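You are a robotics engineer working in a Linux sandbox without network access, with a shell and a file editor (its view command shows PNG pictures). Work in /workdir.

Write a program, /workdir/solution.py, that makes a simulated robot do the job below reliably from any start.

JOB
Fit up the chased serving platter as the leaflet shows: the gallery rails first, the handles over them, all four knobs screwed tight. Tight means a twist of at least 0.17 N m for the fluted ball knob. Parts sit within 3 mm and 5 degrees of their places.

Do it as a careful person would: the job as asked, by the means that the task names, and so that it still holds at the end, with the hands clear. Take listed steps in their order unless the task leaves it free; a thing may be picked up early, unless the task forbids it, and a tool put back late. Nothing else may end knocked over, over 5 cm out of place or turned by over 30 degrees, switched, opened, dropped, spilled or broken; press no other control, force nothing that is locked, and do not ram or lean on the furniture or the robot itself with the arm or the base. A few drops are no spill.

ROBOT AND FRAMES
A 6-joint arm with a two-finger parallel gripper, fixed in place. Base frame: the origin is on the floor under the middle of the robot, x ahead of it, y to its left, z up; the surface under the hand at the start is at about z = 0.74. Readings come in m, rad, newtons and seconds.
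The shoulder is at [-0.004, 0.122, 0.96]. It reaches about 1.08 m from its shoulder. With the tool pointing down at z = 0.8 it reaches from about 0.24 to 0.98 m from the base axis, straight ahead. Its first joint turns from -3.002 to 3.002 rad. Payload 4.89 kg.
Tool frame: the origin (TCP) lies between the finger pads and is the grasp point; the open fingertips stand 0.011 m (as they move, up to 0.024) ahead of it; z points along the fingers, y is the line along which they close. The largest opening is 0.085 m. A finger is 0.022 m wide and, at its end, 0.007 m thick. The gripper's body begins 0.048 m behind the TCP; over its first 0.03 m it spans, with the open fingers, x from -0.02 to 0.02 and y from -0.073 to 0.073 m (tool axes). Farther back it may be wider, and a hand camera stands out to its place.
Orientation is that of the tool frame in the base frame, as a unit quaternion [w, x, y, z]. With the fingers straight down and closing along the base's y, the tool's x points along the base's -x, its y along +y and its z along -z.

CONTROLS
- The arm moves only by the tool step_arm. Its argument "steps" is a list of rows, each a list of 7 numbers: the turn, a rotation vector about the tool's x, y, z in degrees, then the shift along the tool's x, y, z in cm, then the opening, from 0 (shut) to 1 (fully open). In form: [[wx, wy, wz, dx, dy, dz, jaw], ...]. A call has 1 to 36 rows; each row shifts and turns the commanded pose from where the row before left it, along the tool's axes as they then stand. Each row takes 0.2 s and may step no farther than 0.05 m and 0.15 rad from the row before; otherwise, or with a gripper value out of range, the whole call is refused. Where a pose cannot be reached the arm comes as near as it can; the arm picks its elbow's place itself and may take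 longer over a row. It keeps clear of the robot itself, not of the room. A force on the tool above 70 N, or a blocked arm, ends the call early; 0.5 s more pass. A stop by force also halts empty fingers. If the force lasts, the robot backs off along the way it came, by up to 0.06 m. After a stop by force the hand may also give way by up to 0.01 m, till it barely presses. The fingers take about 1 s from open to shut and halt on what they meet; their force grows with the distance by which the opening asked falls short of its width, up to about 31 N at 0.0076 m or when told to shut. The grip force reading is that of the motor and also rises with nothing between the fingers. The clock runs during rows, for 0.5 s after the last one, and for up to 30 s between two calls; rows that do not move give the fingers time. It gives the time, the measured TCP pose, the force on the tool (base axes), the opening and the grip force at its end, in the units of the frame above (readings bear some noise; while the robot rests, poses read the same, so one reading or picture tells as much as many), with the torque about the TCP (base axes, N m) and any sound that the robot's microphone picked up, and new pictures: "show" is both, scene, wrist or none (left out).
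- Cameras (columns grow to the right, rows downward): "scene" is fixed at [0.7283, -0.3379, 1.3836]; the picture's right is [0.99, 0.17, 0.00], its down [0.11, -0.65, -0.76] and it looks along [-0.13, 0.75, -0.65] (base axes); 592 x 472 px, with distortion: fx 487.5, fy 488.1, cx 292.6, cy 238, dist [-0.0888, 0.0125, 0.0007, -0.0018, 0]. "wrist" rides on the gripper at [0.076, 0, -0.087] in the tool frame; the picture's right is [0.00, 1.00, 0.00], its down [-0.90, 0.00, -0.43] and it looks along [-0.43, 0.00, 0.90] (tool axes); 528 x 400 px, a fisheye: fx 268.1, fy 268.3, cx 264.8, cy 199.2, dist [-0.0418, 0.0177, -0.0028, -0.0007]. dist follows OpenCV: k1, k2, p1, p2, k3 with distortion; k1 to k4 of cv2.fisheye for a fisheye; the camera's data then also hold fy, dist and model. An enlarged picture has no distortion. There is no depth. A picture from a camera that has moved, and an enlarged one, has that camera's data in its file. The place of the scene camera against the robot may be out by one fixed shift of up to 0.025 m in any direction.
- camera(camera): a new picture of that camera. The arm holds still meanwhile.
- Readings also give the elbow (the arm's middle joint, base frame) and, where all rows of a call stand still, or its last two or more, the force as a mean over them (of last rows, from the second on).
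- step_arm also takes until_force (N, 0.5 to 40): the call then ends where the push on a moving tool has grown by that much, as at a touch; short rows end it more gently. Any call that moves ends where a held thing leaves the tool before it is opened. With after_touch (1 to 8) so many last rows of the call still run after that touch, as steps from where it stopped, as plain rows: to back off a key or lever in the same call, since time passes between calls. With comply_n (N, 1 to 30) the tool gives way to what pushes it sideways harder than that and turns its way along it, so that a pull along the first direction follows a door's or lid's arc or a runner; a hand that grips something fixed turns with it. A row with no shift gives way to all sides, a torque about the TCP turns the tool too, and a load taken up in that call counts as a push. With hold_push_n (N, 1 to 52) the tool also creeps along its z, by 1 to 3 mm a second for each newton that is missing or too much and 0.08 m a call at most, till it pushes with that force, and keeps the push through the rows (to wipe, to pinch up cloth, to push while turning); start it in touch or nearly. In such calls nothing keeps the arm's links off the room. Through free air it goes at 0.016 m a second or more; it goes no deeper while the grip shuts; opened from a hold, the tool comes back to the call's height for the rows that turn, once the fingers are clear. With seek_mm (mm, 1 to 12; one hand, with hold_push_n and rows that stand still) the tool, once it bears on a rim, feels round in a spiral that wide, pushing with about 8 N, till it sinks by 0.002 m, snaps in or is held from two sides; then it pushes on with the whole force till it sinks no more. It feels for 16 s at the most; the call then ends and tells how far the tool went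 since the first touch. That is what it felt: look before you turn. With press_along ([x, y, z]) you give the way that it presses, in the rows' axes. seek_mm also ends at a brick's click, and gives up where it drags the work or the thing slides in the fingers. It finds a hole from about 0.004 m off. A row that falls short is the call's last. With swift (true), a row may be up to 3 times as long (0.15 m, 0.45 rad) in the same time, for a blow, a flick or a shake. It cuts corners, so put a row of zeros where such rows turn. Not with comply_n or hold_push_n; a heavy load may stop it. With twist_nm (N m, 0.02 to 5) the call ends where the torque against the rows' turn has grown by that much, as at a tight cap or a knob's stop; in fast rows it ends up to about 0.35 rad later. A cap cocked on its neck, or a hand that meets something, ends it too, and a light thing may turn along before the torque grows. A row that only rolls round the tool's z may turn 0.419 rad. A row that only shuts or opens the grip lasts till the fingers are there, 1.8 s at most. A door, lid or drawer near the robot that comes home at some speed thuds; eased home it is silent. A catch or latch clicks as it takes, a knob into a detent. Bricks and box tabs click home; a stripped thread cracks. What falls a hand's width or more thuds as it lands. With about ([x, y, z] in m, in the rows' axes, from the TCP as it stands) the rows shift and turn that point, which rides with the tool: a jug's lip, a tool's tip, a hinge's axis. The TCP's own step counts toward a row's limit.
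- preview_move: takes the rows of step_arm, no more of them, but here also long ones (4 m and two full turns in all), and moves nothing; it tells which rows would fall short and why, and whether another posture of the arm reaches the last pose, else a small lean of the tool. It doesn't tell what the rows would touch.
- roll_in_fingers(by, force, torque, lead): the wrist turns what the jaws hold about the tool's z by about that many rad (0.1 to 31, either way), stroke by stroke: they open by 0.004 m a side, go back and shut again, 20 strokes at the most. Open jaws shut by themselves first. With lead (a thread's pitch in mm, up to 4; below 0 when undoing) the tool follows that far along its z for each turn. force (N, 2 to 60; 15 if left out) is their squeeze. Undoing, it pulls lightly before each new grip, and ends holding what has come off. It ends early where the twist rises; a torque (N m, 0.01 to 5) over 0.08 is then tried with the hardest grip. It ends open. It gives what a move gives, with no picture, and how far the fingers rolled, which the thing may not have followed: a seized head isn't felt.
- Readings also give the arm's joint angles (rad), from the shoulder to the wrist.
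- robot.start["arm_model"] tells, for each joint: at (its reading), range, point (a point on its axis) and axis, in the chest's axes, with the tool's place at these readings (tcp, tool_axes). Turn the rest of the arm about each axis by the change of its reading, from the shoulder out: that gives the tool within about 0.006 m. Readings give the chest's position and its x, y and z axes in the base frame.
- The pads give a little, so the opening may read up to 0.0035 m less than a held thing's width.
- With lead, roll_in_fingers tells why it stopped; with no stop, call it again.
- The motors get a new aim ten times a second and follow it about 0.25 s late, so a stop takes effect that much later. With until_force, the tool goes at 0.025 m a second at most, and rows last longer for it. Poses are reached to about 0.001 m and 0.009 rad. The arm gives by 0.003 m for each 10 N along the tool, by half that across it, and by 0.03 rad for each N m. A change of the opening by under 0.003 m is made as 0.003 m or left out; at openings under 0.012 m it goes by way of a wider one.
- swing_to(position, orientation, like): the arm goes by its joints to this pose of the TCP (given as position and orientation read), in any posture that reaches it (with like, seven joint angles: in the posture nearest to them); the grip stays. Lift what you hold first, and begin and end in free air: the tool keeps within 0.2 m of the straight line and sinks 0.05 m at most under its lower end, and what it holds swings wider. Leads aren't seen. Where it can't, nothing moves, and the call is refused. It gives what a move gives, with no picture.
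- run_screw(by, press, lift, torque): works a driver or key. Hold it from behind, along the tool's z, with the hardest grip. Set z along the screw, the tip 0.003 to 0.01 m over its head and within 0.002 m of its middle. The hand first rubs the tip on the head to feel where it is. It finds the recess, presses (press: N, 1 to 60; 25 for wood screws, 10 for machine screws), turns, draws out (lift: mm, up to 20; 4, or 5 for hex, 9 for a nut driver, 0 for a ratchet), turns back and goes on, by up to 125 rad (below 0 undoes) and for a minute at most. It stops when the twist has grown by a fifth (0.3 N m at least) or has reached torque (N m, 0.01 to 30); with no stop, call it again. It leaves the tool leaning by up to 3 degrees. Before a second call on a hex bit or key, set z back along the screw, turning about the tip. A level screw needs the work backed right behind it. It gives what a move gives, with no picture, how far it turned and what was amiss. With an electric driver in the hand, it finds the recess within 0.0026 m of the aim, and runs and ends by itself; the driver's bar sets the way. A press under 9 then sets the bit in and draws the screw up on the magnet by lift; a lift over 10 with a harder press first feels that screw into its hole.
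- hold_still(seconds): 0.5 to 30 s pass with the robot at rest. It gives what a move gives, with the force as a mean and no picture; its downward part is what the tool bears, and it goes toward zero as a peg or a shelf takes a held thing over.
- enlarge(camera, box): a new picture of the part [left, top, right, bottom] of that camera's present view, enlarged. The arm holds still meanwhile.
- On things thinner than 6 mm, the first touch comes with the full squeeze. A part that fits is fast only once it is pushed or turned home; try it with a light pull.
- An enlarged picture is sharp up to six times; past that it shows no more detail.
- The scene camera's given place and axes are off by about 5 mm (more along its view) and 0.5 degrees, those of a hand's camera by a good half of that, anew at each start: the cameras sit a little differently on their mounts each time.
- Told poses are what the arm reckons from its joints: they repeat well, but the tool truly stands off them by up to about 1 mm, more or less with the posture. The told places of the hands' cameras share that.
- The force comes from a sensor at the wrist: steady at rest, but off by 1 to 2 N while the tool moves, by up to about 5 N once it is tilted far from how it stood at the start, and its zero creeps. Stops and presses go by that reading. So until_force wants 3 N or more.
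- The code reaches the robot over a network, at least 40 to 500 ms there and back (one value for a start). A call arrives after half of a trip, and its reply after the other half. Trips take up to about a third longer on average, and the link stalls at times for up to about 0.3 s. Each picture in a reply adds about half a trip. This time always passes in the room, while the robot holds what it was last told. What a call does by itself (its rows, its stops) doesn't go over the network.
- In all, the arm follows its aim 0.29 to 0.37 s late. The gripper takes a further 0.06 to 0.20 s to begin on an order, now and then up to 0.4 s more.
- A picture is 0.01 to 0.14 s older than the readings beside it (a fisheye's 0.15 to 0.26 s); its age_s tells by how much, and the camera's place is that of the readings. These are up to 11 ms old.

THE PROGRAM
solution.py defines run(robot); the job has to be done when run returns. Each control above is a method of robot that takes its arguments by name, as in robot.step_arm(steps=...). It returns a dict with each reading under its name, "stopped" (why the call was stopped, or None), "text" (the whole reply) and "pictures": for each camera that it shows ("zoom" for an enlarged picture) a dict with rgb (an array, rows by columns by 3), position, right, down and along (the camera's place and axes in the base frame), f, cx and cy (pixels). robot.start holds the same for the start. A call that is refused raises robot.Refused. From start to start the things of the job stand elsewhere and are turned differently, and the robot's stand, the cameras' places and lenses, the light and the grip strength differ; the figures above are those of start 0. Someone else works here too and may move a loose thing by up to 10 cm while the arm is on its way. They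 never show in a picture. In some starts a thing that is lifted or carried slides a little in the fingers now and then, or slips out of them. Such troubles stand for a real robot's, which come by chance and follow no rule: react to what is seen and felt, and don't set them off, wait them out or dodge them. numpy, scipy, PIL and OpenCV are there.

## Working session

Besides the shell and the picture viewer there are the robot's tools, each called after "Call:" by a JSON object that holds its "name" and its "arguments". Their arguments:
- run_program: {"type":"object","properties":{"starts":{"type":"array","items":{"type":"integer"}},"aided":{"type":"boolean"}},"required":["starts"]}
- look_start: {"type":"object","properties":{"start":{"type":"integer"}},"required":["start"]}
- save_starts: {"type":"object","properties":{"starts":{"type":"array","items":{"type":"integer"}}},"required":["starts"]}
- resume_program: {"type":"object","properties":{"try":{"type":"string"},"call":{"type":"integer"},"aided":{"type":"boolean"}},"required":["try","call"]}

Start 0 reads:
clock: 0.0
position: [0.4904, 0.3762, 1.0309]
orientation: [-0.001, 0.0, 1.0, 0.001]
ft_force: [0.0, 0.0, 0.0]
moment: [0.0, 0.0, 0.0]
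width: 0.0851
finger_force: 0.0
joint angles: [0.482, 0.185, 0.0, 1.656, 1.84, 1.569, 0.48]
elbow: [0.1262, 0.0421, 1.378]
chest position: [-0.0002, -0.0002, 0.9599]
chest axes: [[1.0, 0.0, 0.0], [0.0, 1.0, 0.0], [0.0, 0.0, 1.0]]
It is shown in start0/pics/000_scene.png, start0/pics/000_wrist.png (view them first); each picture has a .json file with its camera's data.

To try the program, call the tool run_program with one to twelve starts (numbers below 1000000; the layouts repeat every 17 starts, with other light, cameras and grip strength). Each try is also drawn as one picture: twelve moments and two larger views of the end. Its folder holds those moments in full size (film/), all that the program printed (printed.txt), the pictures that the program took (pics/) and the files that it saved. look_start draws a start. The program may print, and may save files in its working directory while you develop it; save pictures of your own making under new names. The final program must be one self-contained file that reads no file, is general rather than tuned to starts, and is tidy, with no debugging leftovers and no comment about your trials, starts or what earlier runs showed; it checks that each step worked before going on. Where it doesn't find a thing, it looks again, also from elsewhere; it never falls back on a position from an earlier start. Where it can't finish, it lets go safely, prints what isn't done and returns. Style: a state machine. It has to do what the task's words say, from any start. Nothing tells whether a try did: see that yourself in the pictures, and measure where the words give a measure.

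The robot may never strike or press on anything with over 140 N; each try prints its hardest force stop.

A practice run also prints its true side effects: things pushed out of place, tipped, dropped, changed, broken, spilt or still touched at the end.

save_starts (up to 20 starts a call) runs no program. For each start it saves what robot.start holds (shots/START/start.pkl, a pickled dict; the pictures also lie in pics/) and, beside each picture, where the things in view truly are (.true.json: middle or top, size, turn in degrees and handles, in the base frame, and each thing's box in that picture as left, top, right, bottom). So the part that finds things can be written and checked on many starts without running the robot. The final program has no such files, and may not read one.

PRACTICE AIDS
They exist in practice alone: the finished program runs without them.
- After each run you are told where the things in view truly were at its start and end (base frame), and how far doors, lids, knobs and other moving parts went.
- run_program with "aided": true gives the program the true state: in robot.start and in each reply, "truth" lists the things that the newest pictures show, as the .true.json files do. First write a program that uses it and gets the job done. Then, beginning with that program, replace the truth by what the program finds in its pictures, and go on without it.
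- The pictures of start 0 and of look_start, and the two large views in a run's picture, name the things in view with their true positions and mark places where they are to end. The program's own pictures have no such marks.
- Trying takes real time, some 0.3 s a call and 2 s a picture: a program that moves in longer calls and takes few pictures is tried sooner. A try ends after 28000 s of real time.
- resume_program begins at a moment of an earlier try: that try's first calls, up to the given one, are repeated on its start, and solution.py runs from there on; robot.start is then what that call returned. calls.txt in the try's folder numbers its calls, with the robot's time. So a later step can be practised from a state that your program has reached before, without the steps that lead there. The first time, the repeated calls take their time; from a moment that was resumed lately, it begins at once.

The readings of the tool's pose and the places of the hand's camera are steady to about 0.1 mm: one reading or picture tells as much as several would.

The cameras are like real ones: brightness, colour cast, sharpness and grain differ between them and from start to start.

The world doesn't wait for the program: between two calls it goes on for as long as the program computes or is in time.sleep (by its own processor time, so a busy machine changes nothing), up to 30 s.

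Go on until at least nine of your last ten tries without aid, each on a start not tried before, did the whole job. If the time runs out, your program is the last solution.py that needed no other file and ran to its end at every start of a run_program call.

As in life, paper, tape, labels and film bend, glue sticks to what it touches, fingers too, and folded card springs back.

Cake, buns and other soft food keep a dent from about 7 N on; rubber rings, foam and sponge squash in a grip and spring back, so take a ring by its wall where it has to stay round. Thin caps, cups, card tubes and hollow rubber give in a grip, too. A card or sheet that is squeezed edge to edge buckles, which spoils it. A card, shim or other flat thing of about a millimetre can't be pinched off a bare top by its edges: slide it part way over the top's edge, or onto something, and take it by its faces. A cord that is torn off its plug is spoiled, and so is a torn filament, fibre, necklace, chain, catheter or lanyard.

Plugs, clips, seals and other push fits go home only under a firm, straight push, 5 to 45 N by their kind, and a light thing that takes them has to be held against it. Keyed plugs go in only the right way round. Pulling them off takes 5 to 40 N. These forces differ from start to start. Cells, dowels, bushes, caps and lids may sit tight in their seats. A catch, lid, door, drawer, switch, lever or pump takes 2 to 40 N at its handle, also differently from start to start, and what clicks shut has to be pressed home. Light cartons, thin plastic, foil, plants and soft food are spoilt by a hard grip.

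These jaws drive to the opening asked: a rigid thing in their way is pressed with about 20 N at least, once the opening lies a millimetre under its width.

```bash
cd /workdir; ls -laR . | head -50; cat start0/pics/*.json; nproc; free -g; python3 -V; pip list 2>/dev/null
```

```text
.:
total 16
drwxr-xr-x  4 agent agent 4096 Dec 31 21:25 .
drwxr-xr-x 22 root  root  4096 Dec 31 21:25 ..
drwxr-xr-x  2 agent agent 4096 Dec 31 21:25 pics
drwxr-xr-x  3 agent agent 4096 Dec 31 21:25 start0

./pics:
total 8
drwxr-xr-x 2 agent agent 4096 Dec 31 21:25 .
drwxr-xr-x 4 agent agent 4096 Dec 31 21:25 ..

./start0:
total 12
drwxr-xr-x 3 agent agent 4096 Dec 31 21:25 .
drwxr-xr-x 4 agent agent 4096 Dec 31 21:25 ..
drwxr-xr-x 2 agent agent 4096 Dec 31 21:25 pics

./start0/pics:
total 712
drwxr-xr-x 2 agent agent   4096 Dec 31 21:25 .
drwxr-xr-x 3 agent agent   4096 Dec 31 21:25 ..
-rw-r--r-- 1 agent agent    277 Jan  1  1970 000_scene.json
-rw-r--r-- 1 agent agent 402896 Jan  1  1970 000_scene.png
-rw-r--r-- 1 agent agent    269 Jan  1  1970 000_wrist.json
-rw-r--r-- 1 agent agent 304343 Jan  1  1970 000_wrist.png
{"position": [0.7283, -0.3379, 1.3836], "right": [0.9859, 0.1671, 0.0], "down": [0.1094, -0.6453, -0.7561], "along": [-0.1264, 0.7454, -0.6545], "f": 487.5, "cx": 292.6, "cy": 238.0, "fy": 488.1, "dist": [-0.0888, 0.0125, 0.0007, -0.0018, 0], "model": "radial", "age_s": 0.048}{"position": [0.4141, 0.3757, 1.1179], "right": [-0.0014, 1.0, -0.0], "down": [0.9038, 0.0013, 0.428], "along": [0.428, 0.0005, -0.9038], "f": 268.1, "cx": 264.8, "cy": 199.2, "fy": 268.3, "dist": [-0.0418, 0.0177, -0.0028, -0.0007], "model": "fisheye", "age_s": 0.238}2
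               total        used        free      shared  buff/cache   available
Mem:               3           0           3           0           0           3
Swap:              0           0           0
Python 3.13.15
```

View /workdir/start0/pics/000_scene.png

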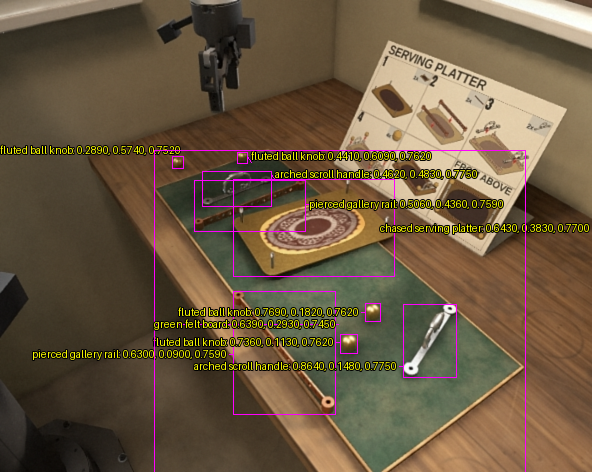

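View /workdir/start0/pics/000_wrist.png

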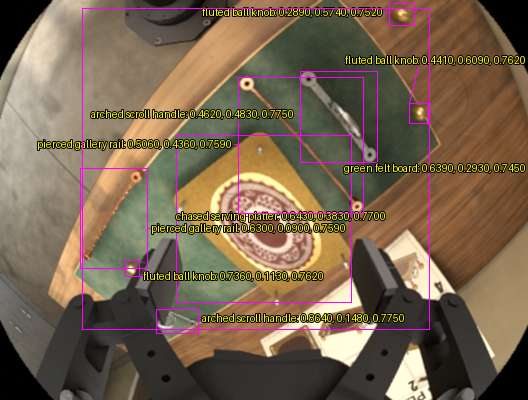

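Call:
{"name": "save_starts", "arguments": {"starts": [0,1,2,3,4,5,6,7,8,9,10,11,12,13,14,15,16]}}

```text
shots/0: start.pkl, pics/000_scene.true.json, pics/000_wrist.true.json
shots/1: start.pkl, pics/000_scene.true.json, pics/000_wrist.true.json
shots/2: start.pkl, pics/000_scene.true.json, pics/000_wrist.true.json
shots/3: start.pkl, pics/000_scene.true.json, pics/000_wrist.true.json
shots/4: start.pkl, pics/000_scene.true.json, pics/000_wrist.true.json
shots/5: start.pkl, pics/000_scene.true.json, pics/000_wrist.true.json
shots/6: start.pkl, pics/000_scene.true.json, pics/000_wrist.true.json
shots/7: start.pkl, pics/000_scene.true.json, pics/000_wrist.true.json
shots/8: start.pkl, pics/000_scene.true.json, pics/000_wrist.true.json
shots/9: start.pkl, pics/000_scene.true.json, pics/000_wrist.true.json
shots/10: start.pkl, pics/000_scene.true.json, pics/000_wrist.true.json
shots/11: start.pkl, pics/000_scene.true.json, pics/000_wrist.true.json
shots/12: start.pkl, pics/000_scene.true.json, pics/000_wrist.true.json
shots/13: start.pkl, pics/000_scene.true.json, pics/000_wrist.true.json
shots/14: start.pkl, pics/000_scene.true.json, pics/000_wrist.true.json
shots/15: start.pkl, pics/000_scene.true.json, pics/000_wrist.true.json
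shots/16: start.pkl, pics/000_scene.true.json, pics/000_wrist.true.json
```

```bash
cd /workdir; python3 -c "
import numpy, scipy, cv2, PIL
print(numpy.__version__, scipy.__version__, cv2.__version__, PIL.__version__)
try:
    import matplotlib; print('mpl', matplotlib.__version__)
except Exception as e: print(e)
"; which gcc g++ cc
```

```text
2.3.5 1.16.1 4.12.0 12.3.0
No module named 'matplotlib'which: no gcc in (/usr/local/sbin:/usr/local/bin:/usr/sbin:/usr/bin:/sbin:/bin)
which: no g++ in (/usr/local/sbin:/usr/local/bin:/usr/sbin:/usr/bin:/sbin:/bin)
which: no cc in (/usr/local/sbin:/usr/local/bin:/usr/sbin:/usr/bin:/sbin:/bin)
```

```bash
cd /workdir; ls -R shots/0; cat shots/0/pics/000_scene.true.json; echo; cat shots/0/pics/000_wrist.true.json; python3 -c "
import pickle
d=pickle.load(open('shots/0/start.pkl','rb'))
for k,v in d.items():
    if k=='pictures':
        for c,p in v.items():
            print(c,{a:(b if a!='rgb' else b.shape) for a,b in p.items()})
    else: print(k,repr(v))
"
```

```text
shots/0:
pics
start.pkl

shots/0/pics:
000_scene.json
000_scene.png
000_scene.true.json
000_wrist.json
000_wrist.png
000_wrist.true.json
{"time_s": 0.0, "things": [{"name": "chased serving platter", "centre": [0.643, 0.383, 0.77], "size": [0.28, 0.18, 0.049], "yaw": 36.0, "tilt": 2, "foot_top_z": [0.74, 0.8], "box": [233, 179, 394, 276]}, {"name": "pierced gallery rail", "centre": [0.506, 0.436, 0.759], "size": [0.262, 0.018, 0.018], "yaw": 43.0, "tilt": 0, "foot_top_z": [0.75, 0.768], "box": [194, 180, 305, 231]}, {"name": "arched scroll handle", "centre": [0.462, 0.483, 0.775], "size": [0.022, 0.166, 0.05], "yaw": -47.0, "tilt": 0, "foot_top_z": [0.75, 0.8], "box": [202, 171, 271, 206]}, {"name": "pierced gallery rail", "centre": [0.63, 0.09, 0.759], "size":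 [0.262, 0.018, 0.018], "yaw": 135.0, "tilt": 0, "foot_top_z": [0.75, 0.768], "box": [233, 291, 335, 414]}, {"name": "arched scroll handle", "centre": [0.864, 0.148, 0.775], "size": [0.022, 0.166, 0.05], "yaw": -27.0, "tilt": 0, "foot_top_z": [0.75, 0.8], "box": [403, 304, 456, 377]}, {"name": "fluted ball knob", "centre": [0.289, 0.574, 0.752], "size": [0.025, 0.025, 0.024], "yaw": 3.0, "tilt": 85, "foot_top_z": [0.735, 0.769], "box": [172, 156, 183, 168]}, {"name": "fluted ball knob", "centre": [0.441, 0.609, 0.762], "size": [0.025, 0.025, 0.024], "yaw": 59.0, "tilt": 0, "foot_top_z": [0.75, 0.773], "box": [237, 152, 247, 163]}, {"name": "fluted ball knob", "centre": [0.769, 0.182, 0.762], "size": [0.025, 0.025, 0.024], "yaw": -48.0, "tilt": 0, "foot_top_z": [0.75, 0.773], "box": [365, 303, 380, 321]}, {"name": "fluted ball knob", "centre": [0.736, 0.113, 0.762], "size": [0.025, 0.025, 0.024], "yaw": -36.0, "tilt": 0, "foot_top_z": [0.75, 0.773], "box": [340, 334, 357, 353]}, {"name": "green felt board", "centre": [0.639, 0.293, 0.745], "size": [0.76, 0.3, 0.01], "yaw": -47.0, "tilt": 0, "foot_top_z": [0.74, 0.75], "box": [154, 150, 525, 482]}]}
{"time_s": 0.0, "things": [{"name": "chased serving platter", "centre": [0.643, 0.383, 0.77], "size": [0.28, 0.18, 0.049], "yaw": 36.0, "tilt": 2, "foot_top_z": [0.74, 0.8], "box": [176, 135, 351, 302]}, {"name": "pierced gallery rail", "centre": [0.506, 0.436, 0.759], "size": [0.262, 0.018, 0.018], "yaw": 43.0, "tilt": 0, "foot_top_z": [0.75, 0.768], "box": [238, 77, 363, 213]}, {"name": "arched scroll handle", "centre": [0.462, 0.483, 0.775], "size": [0.022, 0.166, 0.05], "yaw": -47.0, "tilt": 0, "foot_top_z": [0.75, 0.8], "box": [300, 71, 377, 162]}, {"name": "pierced gallery rail", "centre": [0.63, 0.09, 0.759], "size": [0.262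, 0.018, 0.018], "yaw": 135.0, "tilt": 0, "foot_top_z": [0.75, 0.768], "box": [80, 168, 147, 268]}, {"name": "arched scroll handle", "centre": [0.864, 0.148, 0.775], "size": [0.022, 0.166, 0.05], "yaw": -27.0, "tilt": 0, "foot_top_z": [0.75, 0.8], "box": [156, 309, 198, 333]}, {"name": "fluted ball knob", "centre": [0.289, 0.574, 0.752], "size": [0.025, 0.025, 0.024], "yaw": 3.0, "tilt": 85, "foot_top_z": [0.735, 0.769], "box": [389, 3, 414, 25]}, {"name": "fluted ball knob", "centre": [0.441, 0.609, 0.762], "size": [0.025, 0.025, 0.024], "yaw": 59.0, "tilt": 0, "foot_top_z": [0.75, 0.773], "box": [409, 103, 428, 123]}, {"name": "fluted ball knob", "centre": [0.769, 0.182, 0.762], "size": [0.025, 0.025, 0.024], "yaw": -48.0, "tilt": 0, "foot_top_z": [0.75, 0.773]}, {"name": "fluted ball knob", "centre": [0.736, 0.113, 0.762], "size": [0.025, 0.025, 0.024], "yaw": -36.0, "tilt": 0, "foot_top_z": [0.75, 0.773], "box": [125, 260, 139, 276]}, {"name": "green felt board", "centre": [0.639, 0.293, 0.745], "size": [0.76, 0.3, 0.01], "yaw": -47.0, "tilt": 0, "foot_top_z": [0.74, 0.75], "box": [82, 8, 429, 329]}]}stopped None
text 'clock: 0.0\nposition: [0.4904, 0.3762, 1.0309]\norientation: [-0.001, 0.0, 1.0, 0.001]\nft_force: [0.0, 0.0, 0.0]\nmoment: [0.0, 0.0, 0.0]\nwidth: 0.0851\nfinger_force: 0.0\njoint angles: [0.482, 0.185, 0.0, 1.656, 1.84, 1.569, 0.48]\nelbow: [0.1262, 0.0421, 1.378]\nchest position: [-0.0002, -0.0002, 0.9599]\nchest axes: [[1.0, 0.0, 0.0], [0.0, 1.0, 0.0], [0.0, 0.0, 1.0]]'
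clock 0.0
position [0.4904, 0.3762, 1.0309]
orientation [-0.001, 0.0, 1.0, 0.001]
ft_force [0.0, 0.0, 0.0]
moment [0.0, 0.0, 0.0]
width 0.0851
finger_force 0.0
joint angles [0.482, 0.185, 0.0, 1.656, 1.84, 1.569, 0.48]
elbow [0.1262, 0.0421, 1.378]
chest position [-0.0002, -0.0002, 0.9599]
chest axes [[1.0, 0.0, 0.0], [0.0, 1.0, 0.0], [0.0, 0.0, 1.0]]
scene {'position': array([ 0.7283, -0.3379,  1.3836]), 'right': array([0.9859, 0.1671, 0.    ]), 'down': array([ 0.1094, -0.6453, -0.7561]), 'along': array([-0.1264,  0.7454, -0.6545]), 'f': 487.5, 'cx': 292.6, 'cy': 238.0, 'fy': 488.1, 'dist': array([-0.0888,  0.0125,  0.0007, -0.0018,  0.    ]), 'model': 'radial', 'age_s': 0.048, 'rgb': (472, 592, 3)}
wrist {'position': array([0.4141, 0.3757, 1.1179]), 'right': array([-0.0014,  1.    , -0.    ]), 'down': array([0.9038, 0.0013, 0.428 ]), 'along': array([ 4.280e-01,  5.000e-04, -9.038e-01]), 'f': 268.1, 'cx': 264.8, 'cy': 199.2, 'fy': 268.3, 'dist': array([-0.0418,  0.0177, -0.0028, -0.0007]), 'model': 'fisheye', 'age_s': 0.238, 'rgb': (400, 528, 3)}
arm_model {'at': [0.48101, 0.18518, 0.0, 1.65614, 1.83993, 1.56835, 0.48031], 'range': [[-2.96706, 2.96706], [-1.65806, 1.95477], [0.0, 0.0], [0.03491, 2.86234], [-1.15192, 4.76475], [-2.96706, 2.96706], [-3.05433, 3.05433]], 'point': [[0.06, 0.0, 0.0], [-0.0039, 0.1223, 0.0], [-0.0039, 0.1223, 0.0], [0.1262, 0.0424, 0.4177], [0.461, 0.2172, 0.3129], [0.4023, 0.3298, 0.3129], [0.4907, 0.3762, 0.2128]], 'axis': [[0.0, 0.0, 1.0], [-0.4627, 0.8865, 0.0], [0.0, 0.0, 0.0], [-0.4627, 0.8865, 0.0], [0.4627, -0.8865, 0.0], [-0.8865, -0.4627, 0.0014], [-0.0023, 0.0015, -1.0]], 'slides': [False, False, False, False, False, False, False], 'tcp': [0.4904, 0.3764, 0.0708], 'tool_axes': [[-1.0, -0.0008, 0.0023], [-0.0008, 1.0, 0.0015], [-0.0023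, 0.0015, -1.0]]}
```

```bash
cd /workdir; mkdir -p tmp; python3 -c "
import cv2, numpy as np
for cam in ['scene','wrist']:
    ims=[cv2.imread(f'shots/{i}/pics/000_{cam}.png') for i in range(17)]
    print([im.shape for im in ims])
    h=max(i.shape[0] for i in ims); w=max(i.shape[1] for i in ims)
    for part,(a,b) in enumerate([(0,9),(9,17)]):
        M=np.zeros((3*h,3*w,3),np.uint8)
        for k,i in enumerate(range(a,b)):
            im=ims[i].copy(); cv2.putText(im,str(i),(10,30),0,1,(0,255,255),2)
            M[(k//3)*h:(k//3)*h+im.shape[0],(k%3)*w:(k%3)*w+im.shape[1]]=im
        cv2.imwrite(f'tmp/{cam}{part}.png',M)
"
```

```text
[(472, 592, 3), (472, 592, 3), (472, 592, 3), (472, 592, 3), (472, 592, 3), (472, 592, 3), (472, 592, 3), (472, 592, 3), (472, 592, 3), (472, 592, 3), (472, 592, 3), (472, 592, 3), (472, 592, 3), (472, 592, 3), (472, 592, 3), (472, 592, 3), (472, 592, 3)]
[(400, 528, 3), (400, 528, 3), (400, 528, 3), (400, 528, 3), (400, 528, 3), (400, 528, 3), (400, 528, 3), (400, 528, 3), (400, 528, 3), (400, 528, 3), (400, 528, 3), (400, 528, 3), (400, 528, 3), (400, 528, 3), (400, 528, 3), (400, 528, 3), (400, 528, 3)]
```

View /workdir/tmp/scene0.png

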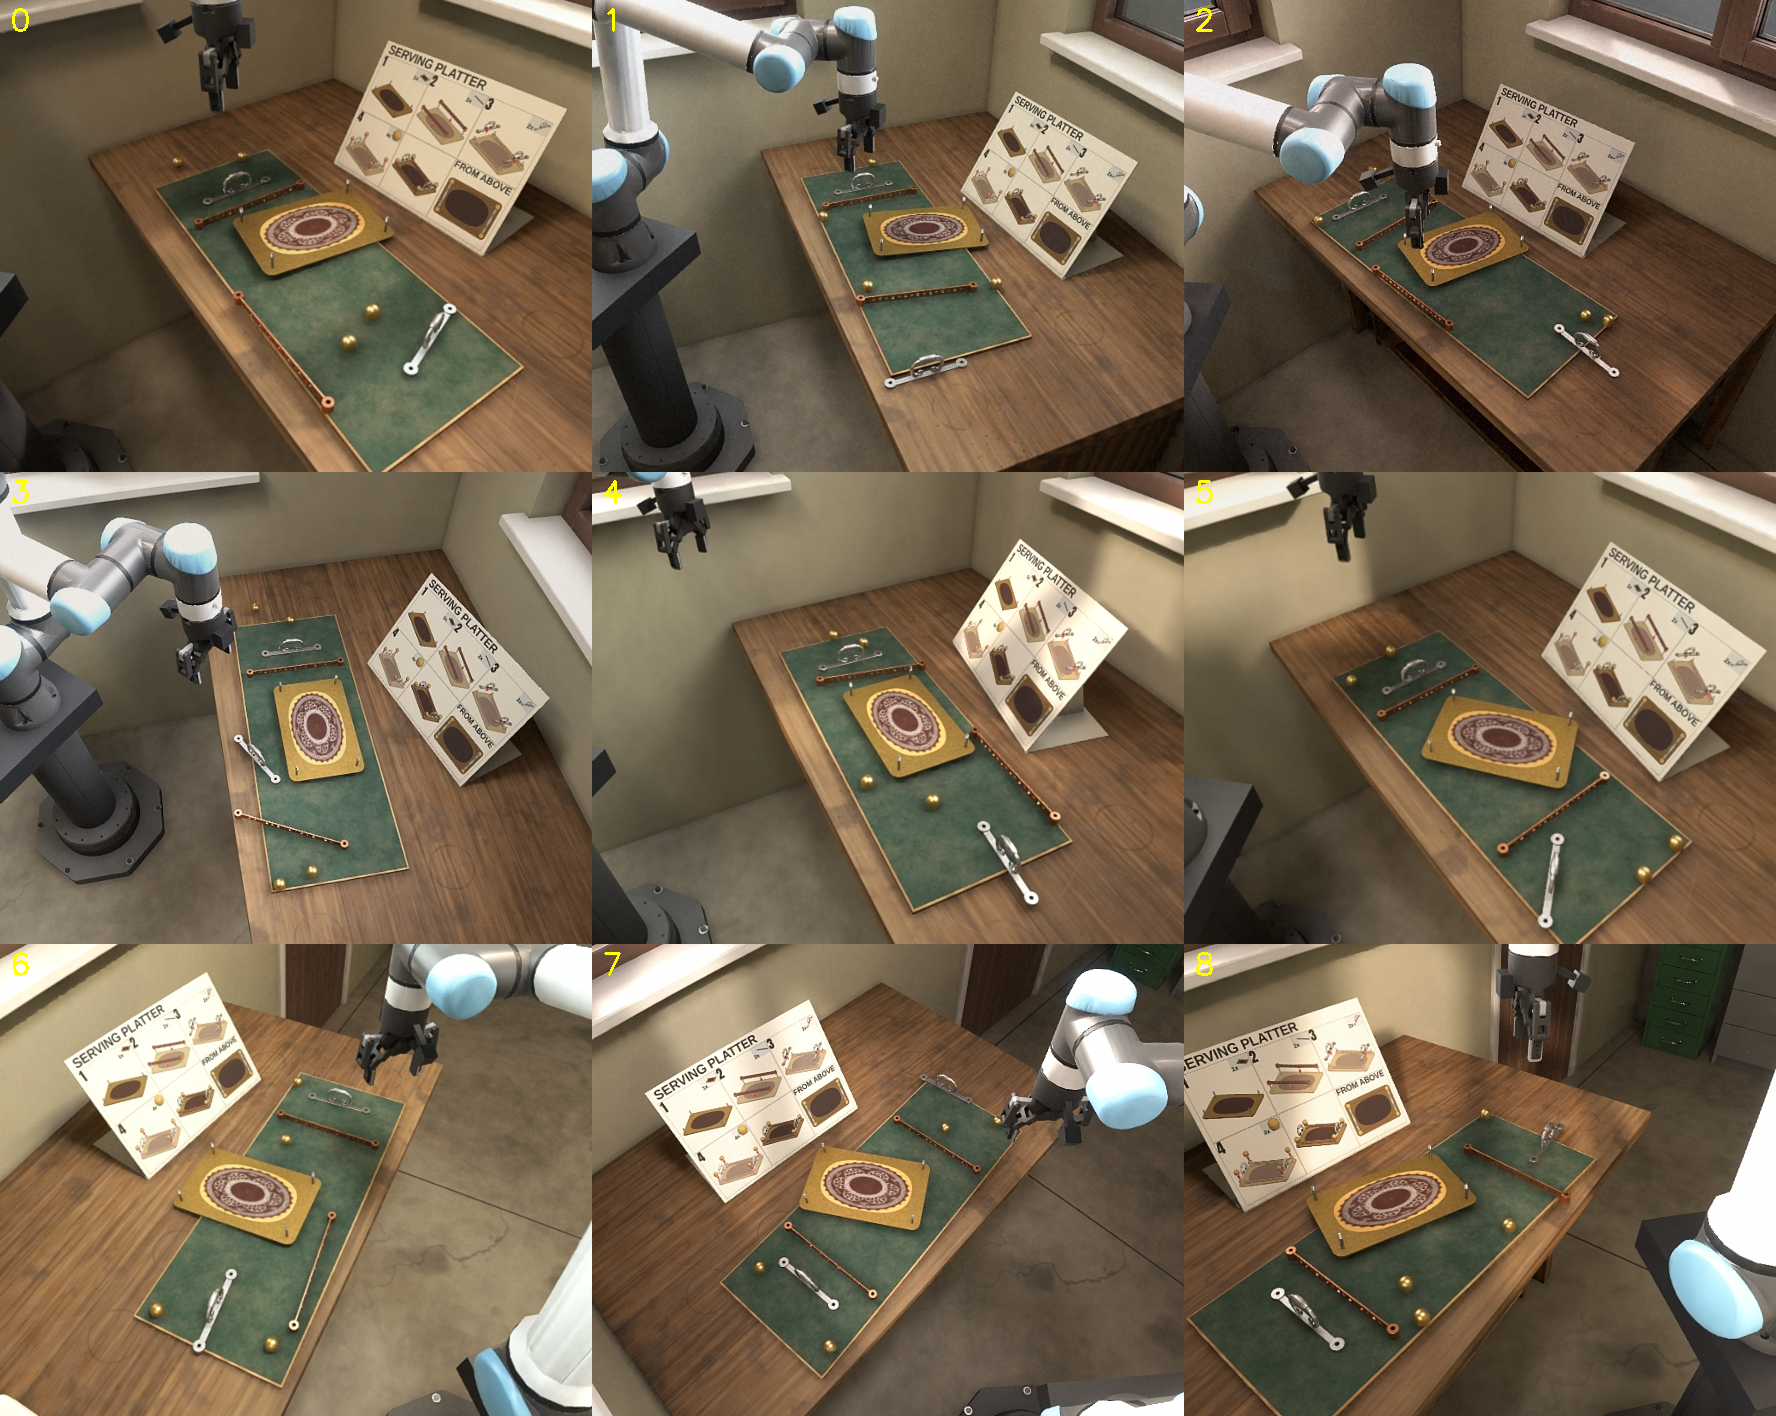

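View /workdir/tmp/scene1.png

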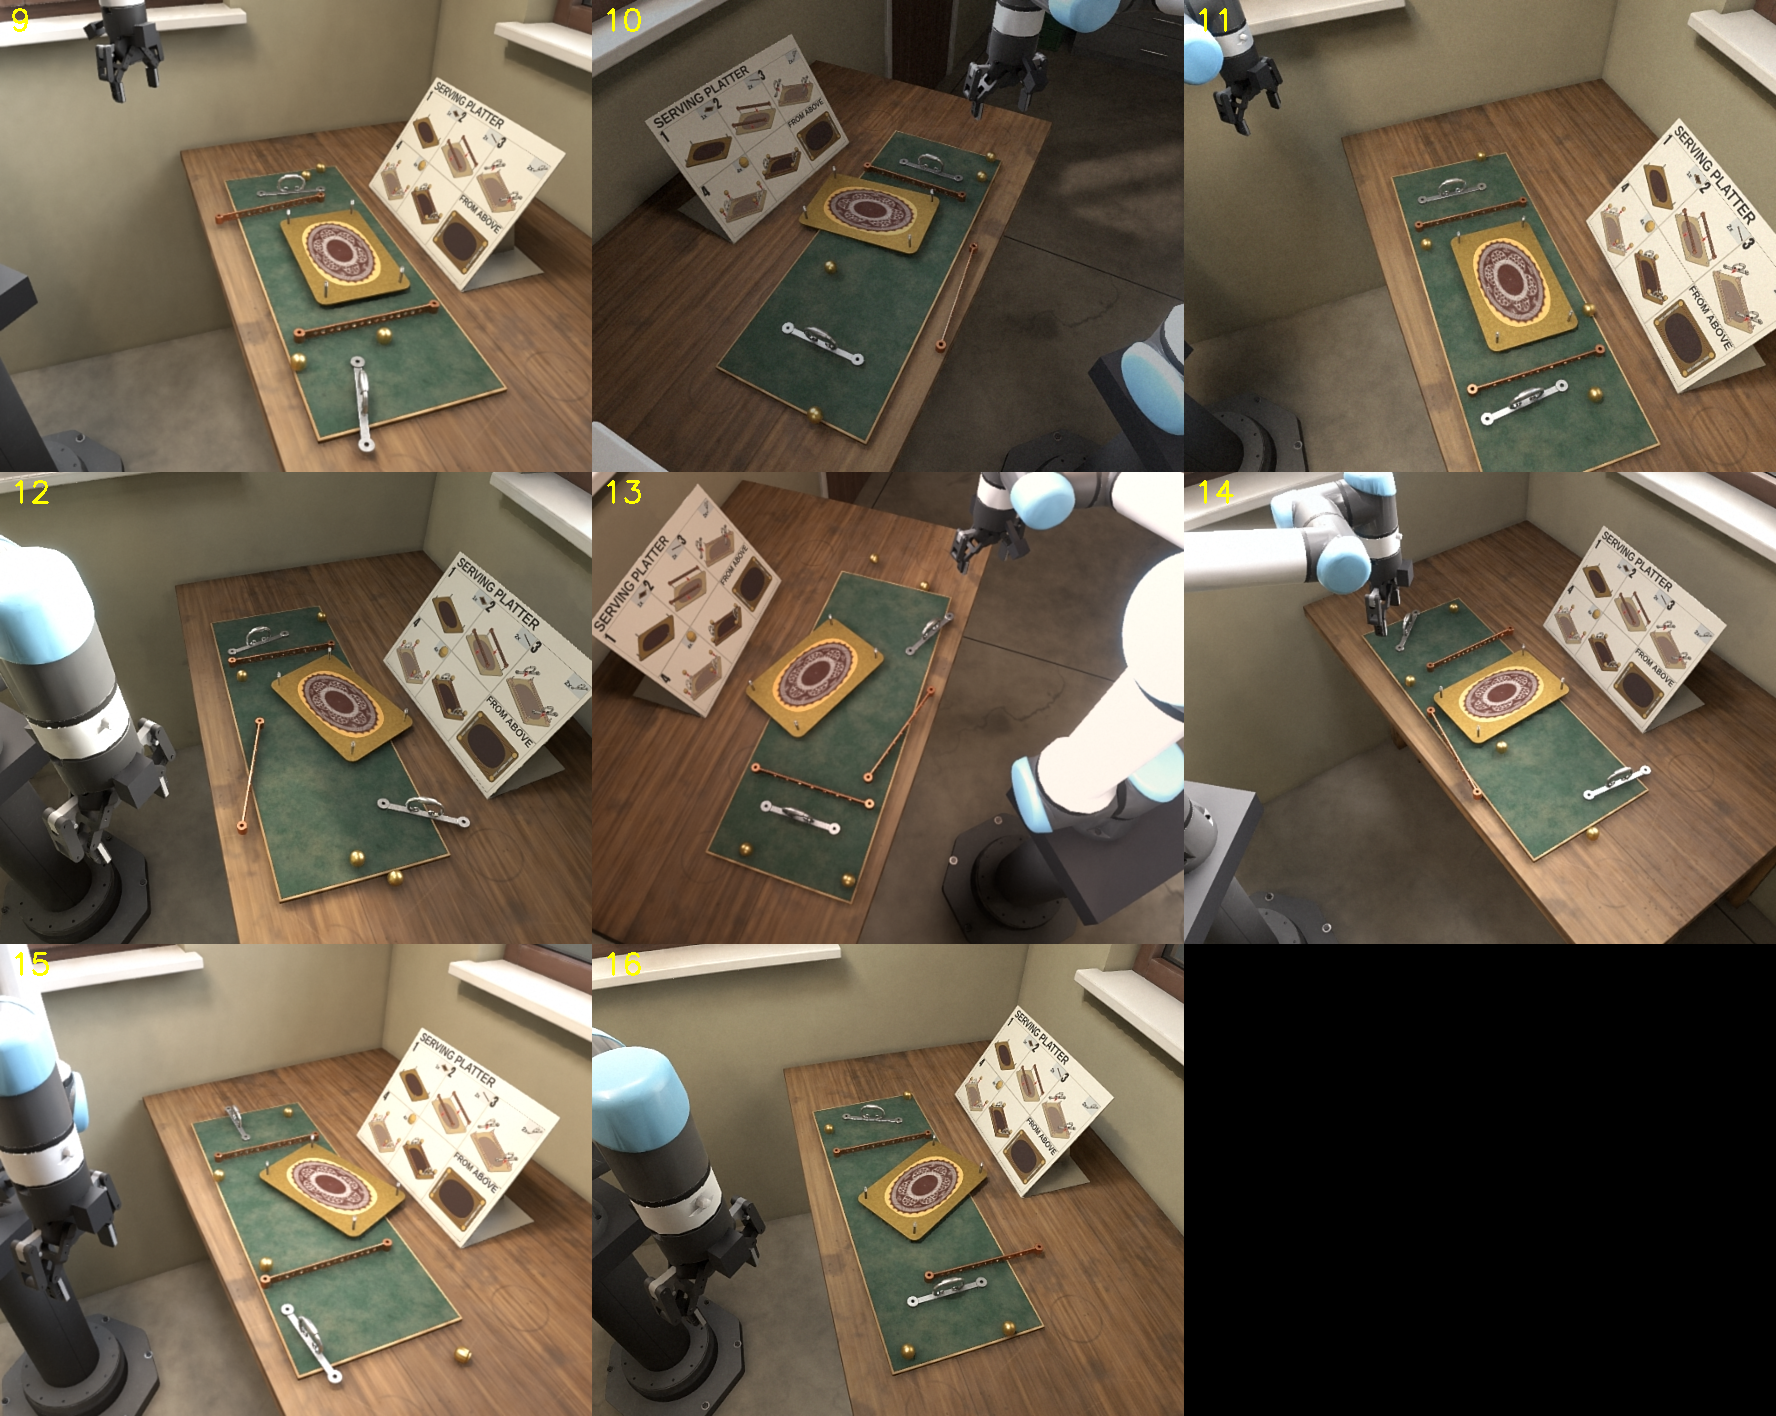

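```bash
cd /workdir; python3 -c "
import json,pickle
for i in range(17):
    t={}
    d=pickle.load(open(f'shots/{i}/start.pkl','rb'))
    print('---',i,d['position'],d['orientation'],d['chest position'],d['pictures']['scene']['position'], d['joint angles'])
    a=json.load(open(f'shots/{i}/pics/000_scene.true.json'))['things']
    for x in a: print('  ',x['name'].split()[-1],x['centre'],x['size'],x['yaw'],x['tilt'])
" > tmp/all.txt; head -70 tmp/all.txt; grep -- '---' tmp/all.txt; awk '{print $1}' tmp/all.txt | sort | uniq -c
```

```text
--- 0 [0.4904, 0.3762, 1.0309] [-0.001, 0.0, 1.0, 0.001] [-0.0002, -0.0002, 0.9599] [ 0.7283 -0.3379  1.3836] [0.482, 0.185, 0.0, 1.656, 1.84, 1.569, 0.48]
   platter [0.643, 0.383, 0.77] [0.28, 0.18, 0.049] 36.0 2
   rail [0.506, 0.436, 0.759] [0.262, 0.018, 0.018] 43.0 0
   handle [0.462, 0.483, 0.775] [0.022, 0.166, 0.05] -47.0 0
   rail [0.63, 0.09, 0.759] [0.262, 0.018, 0.018] 135.0 0
   handle [0.864, 0.148, 0.775] [0.022, 0.166, 0.05] -27.0 0
   knob [0.289, 0.574, 0.752] [0.025, 0.025, 0.024] 3.0 85
   knob [0.441, 0.609, 0.762] [0.025, 0.025, 0.024] 59.0 0
   knob [0.769, 0.182, 0.762] [0.025, 0.025, 0.024] -48.0 0
   knob [0.736, 0.113, 0.762] [0.025, 0.025, 0.024] -36.0 0
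   board [0.639, 0.293, 0.745] [0.76, 0.3, 0.01] -47.0 0
--- 1 [0.5287, 0.2662, 1.0061] [0.0, 0.0, 1.0, 0.0] [0.0001, -0.0, 0.96] [ 1.0086 -0.6983  1.5978] [0.265, 0.126, 0.0, 1.792, 1.92, 1.571, 0.265]
   platter [0.628, 0.409, 0.77] [0.28, 0.18, 0.049] -145.0 2
   rail [0.45, 0.481, 0.759] [0.262, 0.018, 0.018] 43.0 0
   handle [0.405, 0.528, 0.775] [0.022, 0.166, 0.05] -47.0 0
   rail [0.7, 0.178, 0.759] [0.262, 0.018, 0.018] -146.0 0
   handle [0.79, -0.006, 0.765] [0.022, 0.166, 0.05] -46.0 0
   knob [0.373, 0.653, 0.762] [0.025, 0.025, 0.024] -175.0 0
   knob [0.378, 0.353, 0.762] [0.025, 0.025, 0.024] -150.0 0
   knob [0.845, 0.277, 0.762] [0.025, 0.025, 0.024] 66.0 0
   knob [0.593, 0.156, 0.762] [0.025, 0.025, 0.024] 126.0 0
   board [0.583, 0.338, 0.745] [0.76, 0.3, 0.01] -47.0 0
--- 2 [0.622, 0.0617, 1.0351] [0.0, 0.0, 1.0, 0.0] [0.0001, 0.0001, 0.9599] [ 0.7446 -0.7564  1.7151] [-0.131, 0.168, 0.0, 1.667, 1.833, 1.571, -0.131]
   platter [0.682, 0.321, 0.77] [0.28, 0.18, 0.049] -147.0 2
   rail [0.511, 0.399, 0.759] [0.262, 0.018, 0.018] 47.0 0
   handle [0.399, 0.471, 0.775] [0.022, 0.166, 0.05] -49.0 0
   rail [0.575, 0.147, 0.759] [0.262, 0.018, 0.018] -41.0 0
   handle [0.953, 0.014, 0.774] [0.022, 0.166, 0.05] 47.0 6
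   knob [0.304, 0.401, 0.762] [0.025, 0.025, 0.024] -113.0 0
   knob [0.404, 0.645, 0.752] [0.025, 0.025, 0.024] -130.0 85
   knob [1.006, 0.091, 0.762] [0.025, 0.025, 0.024] 71.0 0
   knob [0.959, 0.104, 0.762] [0.025, 0.025, 0.024] 54.0 0
   board [0.654, 0.266, 0.745] [0.76, 0.3, 0.01] -43.0 0
--- 3 [0.5261, 0.1931, 1.0829] [0.0, 0.0, 1.0, 0.0] [-0.0001, -0.0, 0.96] [ 1.0388 -0.2724  1.9039] [0.124, -0.002, 0.0, 1.726, 1.724, 1.571, 0.124]
   platter [0.674, 0.364, 0.775] [0.28, 0.18, 0.049] -47.0 0
   rail [0.526, 0.492, 0.759] [0.262, 0.018, 0.018] 43.0 0
   handle [0.481, 0.539, 0.775] [0.022, 0.166, 0.05] -47.0 0
   rail [0.768, 0.106, 0.759] [0.262, 0.018, 0.018] -163.0 0
   handle [0.6, 0.212, 0.775] [0.022, 0.166, 0.05] 74.0 0
   knob [0.303, 0.617, 0.752] [0.025, 0.025, 0.024] 39.0 90
   knob [0.419, 0.625, 0.762] [0.025, 0.025, 0.024] 53.0 0
   knob [0.817, -0.008, 0.762] [0.025, 0.025, 0.024] 23.0 0
   knob [0.858, 0.052, 0.762] [0.025, 0.025, 0.024] -103.0 0
   board [0.659, 0.35, 0.745] [0.76, 0.3, 0.01] -47.0 0
--- 4 [0.1577, 0.5024, 1.0272] [0.0, 0.0, 1.0, 0.0] [-0.0, -0.0, 0.96] [ 0.8734 -0.3392  1.4604] [1.114, 0.045, 0.0, 1.822, 1.869, 1.571, 1.114]
   platter [0.665, 0.428, 0.775] [0.28, 0.18, 0.049] -47.0 0
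   rail [0.542, 0.566, 0.759] [0.262, 0.018, 0.018] -147.0 0
   handle [0.473, 0.605, 0.775] [0.022, 0.166, 0.05] -47.0 0
   rail [0.896, 0.354, 0.759] [0.262, 0.018, 0.018] -45.0 0
   handle [0.917, 0.163, 0.775] [0.022, 0.166, 0.05] 41.0 0
   knob [0.477, 0.681, 0.762] [0.025, 0.025, 0.024] 140.0 0
   knob [0.39, 0.691, 0.762] [0.025, 0.025, 0.024] -64.0 0
   knob [0.774, 0.239, 0.762] [0.025, 0.025, 0.024] 101.0 0
   knob [0.65, 0.245, 0.762] [0.025, 0.025, 0.024] 13.0 0
--- 5 [0.2796, 0.4794, 1.0796] [0.0, 0.0, 1.0, 0.0] [0.0, -0.0, 0.96] [ 0.6183 -0.3579  1.5109] [0.885, 0.054, 0.0, 1.677, 1.731, 1.571, 0.883]
   platter [0.58, 0.332, 0.775] [0.28, 0.18, 0.049] -8.0 0
   rail [0.414, 0.449, 0.759] [0.262, 0.018, 0.018] 46.0 0
   handle [0.367, 0.494, 0.775] [0.022, 0.166, 0.05] -44.0 0
   rail [0.692, 0.176, 0.759] [0.262, 0.018, 0.018] 46.0 0
   handle [0.689, 0.052, 0.775] [0.022, 0.166, 0.05] 175.0 0
   knob [0.234, 0.455, 0.762] [0.025, 0.025, 0.024] -9.0 0
   knob [0.293, 0.57, 0.762] [0.025, 0.025, 0.024] 158.0 0
   knob [0.835, 0.074, 0.762] [0.025, 0.025, 0.024] 31.0 0
   knob [0.895, 0.139, 0.762] [0.025, 0.025, 0.024] 152.0 0
--- 6 [0.621, 0.0828, 1.0114] [-0.001, 0.0, 1.0, -0.001] [-0.0001, 0.0001, 0.9601] [0.057  0.4834 1.5555] [-0.091, 0.188, 0.0, 1.703, 1.89, 1.573, -0.091]
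   platter [0.631, 0.375, 0.77] [0.28, 0.18, 0.049] -131.0 2
   rail [0.415, 0.302, 0.759] [0.262, 0.018, 0.018] -37.0 0
   handle [0.396, 0.499, 0.775] [0.022, 0.166, 0.05] 53.0 0
   rail [0.751, 0.146, 0.759] [0.262, 0.018, 0.018] 47.0 0
   handle [0.833, 0.08, 0.775] [0.022, 0.166, 0.05] 140.0 0
--- 0 [0.4904, 0.3762, 1.0309] [-0.001, 0.0, 1.0, 0.001] [-0.0002, -0.0002, 0.9599] [ 0.7283 -0.3379  1.3836] [0.482, 0.185, 0.0, 1.656, 1.84, 1.569, 0.48]
--- 1 [0.5287, 0.2662, 1.0061] [0.0, 0.0, 1.0, 0.0] [0.0001, -0.0, 0.96] [ 1.0086 -0.6983  1.5978] [0.265, 0.126, 0.0, 1.792, 1.92, 1.571, 0.265]
--- 2 [0.622, 0.0617, 1.0351] [0.0, 0.0, 1.0, 0.0] [0.0001, 0.0001, 0.9599] [ 0.7446 -0.7564  1.7151] [-0.131, 0.168, 0.0, 1.667, 1.833, 1.571, -0.131]
--- 3 [0.5261, 0.1931, 1.0829] [0.0, 0.0, 1.0, 0.0] [-0.0001, -0.0, 0.96] [ 1.0388 -0.2724  1.9039] [0.124, -0.002, 0.0, 1.726, 1.724, 1.571, 0.124]
--- 4 [0.1577, 0.5024, 1.0272] [0.0, 0.0, 1.0, 0.0] [-0.0, -0.0, 0.96] [ 0.8734 -0.3392  1.4604] [1.114, 0.045, 0.0, 1.822, 1.869, 1.571, 1.114]
--- 5 [0.2796, 0.4794, 1.0796] [0.0, 0.0, 1.0, 0.0] [0.0, -0.0, 0.96] [ 0.6183 -0.3579  1.5109] [0.885, 0.054, 0.0, 1.677, 1.731, 1.571, 0.883]
--- 6 [0.621, 0.0828, 1.0114] [-0.001, 0.0, 1.0, -0.001] [-0.0001, 0.0001, 0.9601] [0.057  0.4834 1.5555] [-0.091, 0.188, 0.0, 1.703, 1.89, 1.573, -0.091]
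--- 7 [0.5428, 0.1403, 1.0322] [0.0, -0.001, 1.0, 0.002] [-0.0001, -0.0001, 0.9602] [0.1019 0.4317 1.633 ] [0.012, 0.019, 0.0, 1.838, 1.857, 1.567, 0.01]
--- 8 [0.3252, -0.4307, 1.0371] [0.0, 0.0, 1.0, 0.0] [-0.0001, 0.0001, 0.9599] [0.5701 0.3421 1.4098] [-1.288, 0.024, 0.0, 1.82, 1.843, 1.571, -1.288]
--- 9 [0.2203, 0.4206, 1.0562] [0.0, 0.0, 1.0, 0.0] [-0.0002, -0.0001, 0.9601] [ 0.9081 -0.269   1.3632] [0.904, -0.126, 0.0, 1.911, 1.785, 1.571, 0.904]
--- 10 [0.5623, 0.159, 1.0289] [0.001, 0.0, 1.0, 0.0] [0.0001, -0.0001, 0.96] [-0.0654  0.5592  1.4961] [0.049, 0.079, 0.0, 1.784, 1.864, 1.571, 0.049]
--- 11 [0.1192, 0.5146, 0.9987] [0.0, 0.0, 1.0, 0.0] [-0.0001, 0.0001, 0.9601] [ 0.8303 -0.0174  1.5962] [1.196, 0.084, 0.0, 1.861, 1.943, 1.571, 1.194]
--- 12 [0.6033, -0.0164, 1.051] [0.0, 0.0, 1.0, 0.0] [0.0001, -0.0001, 0.9599] [ 0.8881 -0.1472  1.5086] [-0.279, 0.106, 0.0, 1.695, 1.801, 1.571, -0.279]
--- 13 [0.5381, 0.0136, 0.9948] [0.0, 0.0, 1.0, 0.0] [-0.0001, 0.0002, 0.96] [0.0127 0.4906 1.6557] [-0.255, -0.009, 0.0, 1.967, 1.958, 1.571, -0.255]
--- 14 [0.3833, 0.4065, 1.0507] [0.0, 0.0, 1.0, 0.0] [0.0002, 0.0001, 0.9599] [ 0.6933 -0.413   1.7682] [0.639, 0.049, 0.0, 1.758, 1.806, 1.571, 0.637]
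--- 15 [0.5082, -0.225, 1.0052] [0.0, -0.001, 1.0, 0.0] [0.0001, -0.0, 0.96] [ 0.8703 -0.5239  1.4658] [-0.735, 0.038, 0.0, 1.89, 1.929, 1.573, -0.737]
--- 16 [0.6072, -0.0062, 1.0673] [0.0, 0.0, 1.0, 0.0] [-0.0003, -0.0, 0.96] [ 0.9015 -0.1262  1.5411] [-0.258, 0.106, 0.0, 1.653, 1.759, 1.571, -0.258]
     17 ---
     10 board
     34 handle
     68 knob
     17 platter
     34 rail
```

```bash
cd /workdir; grep -v -- '---' tmp/all.txt | grep -E 'platter|board' ; echo; awk '/^---/{s=$2} $NF!=0 && !/^---/ && !/platter/ {print s, $0}' tmp/all.txt; echo; awk '/^---/{s=$2} /knob/ {print s, $2,$3,$4,$NF}' tmp/all.txt | awk '$4!="0.762]"'; awk '/^---/{s=$2} /rail|handle/ {print s, $1,$2,$3,$4,$(NF-1),$NF}' tmp/all.txt | paste - - - -
```

```text
   platter [0.643, 0.383, 0.77] [0.28, 0.18, 0.049] 36.0 2
   board [0.639, 0.293, 0.745] [0.76, 0.3, 0.01] -47.0 0
   platter [0.628, 0.409, 0.77] [0.28, 0.18, 0.049] -145.0 2
   board [0.583, 0.338, 0.745] [0.76, 0.3, 0.01] -47.0 0
   platter [0.682, 0.321, 0.77] [0.28, 0.18, 0.049] -147.0 2
   board [0.654, 0.266, 0.745] [0.76, 0.3, 0.01] -43.0 0
   platter [0.674, 0.364, 0.775] [0.28, 0.18, 0.049] -47.0 0
   board [0.659, 0.35, 0.745] [0.76, 0.3, 0.01] -47.0 0
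   platter [0.665, 0.428, 0.775] [0.28, 0.18, 0.049] -47.0 0
   platter [0.58, 0.332, 0.775] [0.28, 0.18, 0.049] -8.0 0
   platter [0.631, 0.375, 0.77] [0.28, 0.18, 0.049] -131.0 2
   board [0.608, 0.279, 0.745] [0.76, 0.3, 0.01] -43.0 0
   platter [0.608, 0.451, 0.775] [0.28, 0.18, 0.049] -104.0 0
   board [0.578, 0.405, 0.745] [0.76, 0.3, 0.01] -41.0 0
   platter [0.582, -0.388, 0.775] [0.28, 0.18, 0.049] 21.0 0
   board [0.529, -0.32, 0.745] [0.76, 0.3, 0.01] -139.0 0
   platter [0.611, 0.495, 0.775] [0.28, 0.18, 0.049] -47.0 0
   platter [0.646, 0.389, 0.77] [0.28, 0.18, 0.049] 50.0 2
   board [0.545, 0.386, 0.745] [0.76, 0.3, 0.01] -43.0 0
   platter [0.661, 0.513, 0.775] [0.28, 0.18, 0.049] -48.0 0
   platter [0.612, 0.515, 0.775] [0.28, 0.18, 0.049] -23.0 0
   platter [0.583, 0.377, 0.775] [0.28, 0.18, 0.049] 113.0 0
   board [0.483, 0.348, 0.745] [0.76, 0.3, 0.01] -43.0 0
   platter [0.599, 0.513, 0.775] [0.28, 0.18, 0.049] -134.0 0
   board [0.574, 0.487, 0.745] [0.76, 0.3, 0.01] -48.0 0
   platter [0.664, 0.306, 0.775] [0.28, 0.18, 0.049] -24.0 0
   platter [0.632, 0.519, 0.775] [0.28, 0.18, 0.049] 77.0 0

0    knob [0.289, 0.574, 0.752] [0.025, 0.025, 0.024] 3.0 85
2    handle [0.953, 0.014, 0.774] [0.022, 0.166, 0.05] 47.0 6
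2    knob [0.404, 0.645, 0.752] [0.025, 0.025, 0.024] -130.0 85
3    knob [0.303, 0.617, 0.752] [0.025, 0.025, 0.024] 39.0 90
10    rail [0.384, 0.286, 0.749] [0.262, 0.018, 0.018] -39.0 180
12    knob [0.865, 0.211, 0.754] [0.025, 0.025, 0.024] -70.0 15
13    knob [0.861, 0.103, 0.752] [0.025, 0.025, 0.024] 40.0 85
15    knob [0.981, -0.01, 0.752] [0.025, 0.025, 0.024] 83.0 85

0 [0.289, 0.574, 0.752] 85
2 [0.404, 0.645, 0.752] 85
3 [0.303, 0.617, 0.752] 90
12 [0.865, 0.211, 0.754] 15
13 [0.861, 0.103, 0.752] 85
13 [0.72, 0.026, 0.752] 0
14 [0.827, 0.183, 0.752] 0
15 [0.981, -0.01, 0.752] 85
0 rail [0.506, 0.436, 0.759] 43.0 0	0 handle [0.462, 0.483, 0.775] -47.0 0	0 rail [0.63, 0.09, 0.759] 135.0 0	0 handle [0.864, 0.148, 0.775] -27.0 0
1 rail [0.45, 0.481, 0.759] 43.0 0	1 handle [0.405, 0.528, 0.775] -47.0 0	1 rail [0.7, 0.178, 0.759] -146.0 0	1 handle [0.79, -0.006, 0.765] -46.0 0
2 rail [0.511, 0.399, 0.759] 47.0 0	2 handle [0.399, 0.471, 0.775] -49.0 0	2 rail [0.575, 0.147, 0.759] -41.0 0	2 handle [0.953, 0.014, 0.774] 47.0 6
3 rail [0.526, 0.492, 0.759] 43.0 0	3 handle [0.481, 0.539, 0.775] -47.0 0	3 rail [0.768, 0.106, 0.759] -163.0 0	3 handle [0.6, 0.212, 0.775] 74.0 0
4 rail [0.542, 0.566, 0.759] -147.0 0	4 handle [0.473, 0.605, 0.775] -47.0 0	4 rail [0.896, 0.354, 0.759] -45.0 0	4 handle [0.917, 0.163, 0.775] 41.0 0
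5 rail [0.414, 0.449, 0.759] 46.0 0	5 handle [0.367, 0.494, 0.775] -44.0 0	5 rail [0.692, 0.176, 0.759] 46.0 0	5 handle [0.689, 0.052, 0.775] 175.0 0
6 rail [0.415, 0.302, 0.759] -37.0 0	6 handle [0.396, 0.499, 0.775] 53.0 0	6 rail [0.751, 0.146, 0.759] 47.0 0	6 handle [0.833, 0.08, 0.775] 140.0 0
7 rail [0.43, 0.533, 0.759] 49.0 0	7 handle [0.381, 0.575, 0.775] -41.0 0	7 rail [0.725, 0.278, 0.759] 49.0 0	7 handle [0.916, 0.23, 0.775] -38.0 0
8 rail [0.677, -0.192, 0.759] -49.0 0	8 handle [0.726, -0.15, 0.775] -139.0 0	8 rail [0.334, -0.431, 0.759] 130.0 0	8 handle [0.236, -0.526, 0.775] 140.0 0
9 rail [0.408, 0.583, 0.759] 49.0 0	9 handle [0.41, 0.676, 0.775] 126.0 0	9 rail [0.73, 0.339, 0.759] 43.0 0	9 handle [0.776, 0.185, 0.775] 26.0 0
10 rail [0.384, 0.286, 0.749] -39.0 180	10 handle [0.356, 0.564, 0.775] -43.0 0	10 rail [0.703, 0.265, 0.759] 47.0 0	10 handle [0.735, 0.208, 0.775] -43.0 0
11 rail [0.516, 0.645, 0.759] 42.0 0	11 handle [0.445, 0.689, 0.775] -48.0 0	11 rail [0.777, 0.355, 0.759] 42.0 0	11 handle [0.777, 0.293, 0.775] 138.0 0
12 rail [0.42, 0.598, 0.759] 45.0 0	12 handle [0.344, 0.61, 0.775] 149.0 0	12 rail [0.546, 0.272, 0.759] -65.0 0	12 handle [0.862, 0.348, 0.775] 104.0 0
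13 rail [0.341, 0.482, 0.759] 47.0 0	13 handle [0.294, 0.526, 0.775] -43.0 0	13 rail [0.371, 0.268, 0.759] 121.0 0	13 handle [0.577, 0.086, 0.775] -159.0 0
14 rail [0.502, 0.657, 0.759] 45.0 0	14 handle [0.325, 0.702, 0.775] 177.0 0	14 rail [0.518, 0.33, 0.759] 125.0 0	14 handle [0.873, 0.31, 0.775] -55.0 0
15 rail [0.481, 0.394, 0.759] 42.0 0	15 handle [0.363, 0.469, 0.775] 43.0 0	15 rail [0.726, 0.095, 0.759] 42.0 0	15 handle [0.747, -0.072, 0.775] 51.0 0
16 rail [0.473, 0.6, 0.759] 47.0 0	16 handle [0.393, 0.677, 0.775] 114.0 0	16 rail [0.834, 0.392, 0.759] -134.0 0	16 handle [0.795, 0.296, 0.775] -43.0 0
```

Call:
{"name": "look_start", "arguments": {"start": 8}}

```text
clock: 0.0
position: [0.3252, -0.4307, 1.0371]
orientation: [0.0, 0.0, 1.0, 0.0]
ft_force: [0.0, 0.0, 0.0]
moment: [0.0, 0.0, 0.0]
width: 0.0851
finger_force: 0.1
joint angles: [-1.288, 0.024, 0.0, 1.82, 1.843, 1.571, -1.288]
elbow: [0.0699, -0.0081, 1.385]
chest position: [-0.0001, 0.0001, 0.9599]
chest axes: [[1.0, 0.0, 0.0], [0.0, 1.0, 0.0], [0.0, 0.0, 1.0]]
pictures: runs/002_start8/pics/000_scene.png, runs/002_start8/pics/000_wrist.png
```

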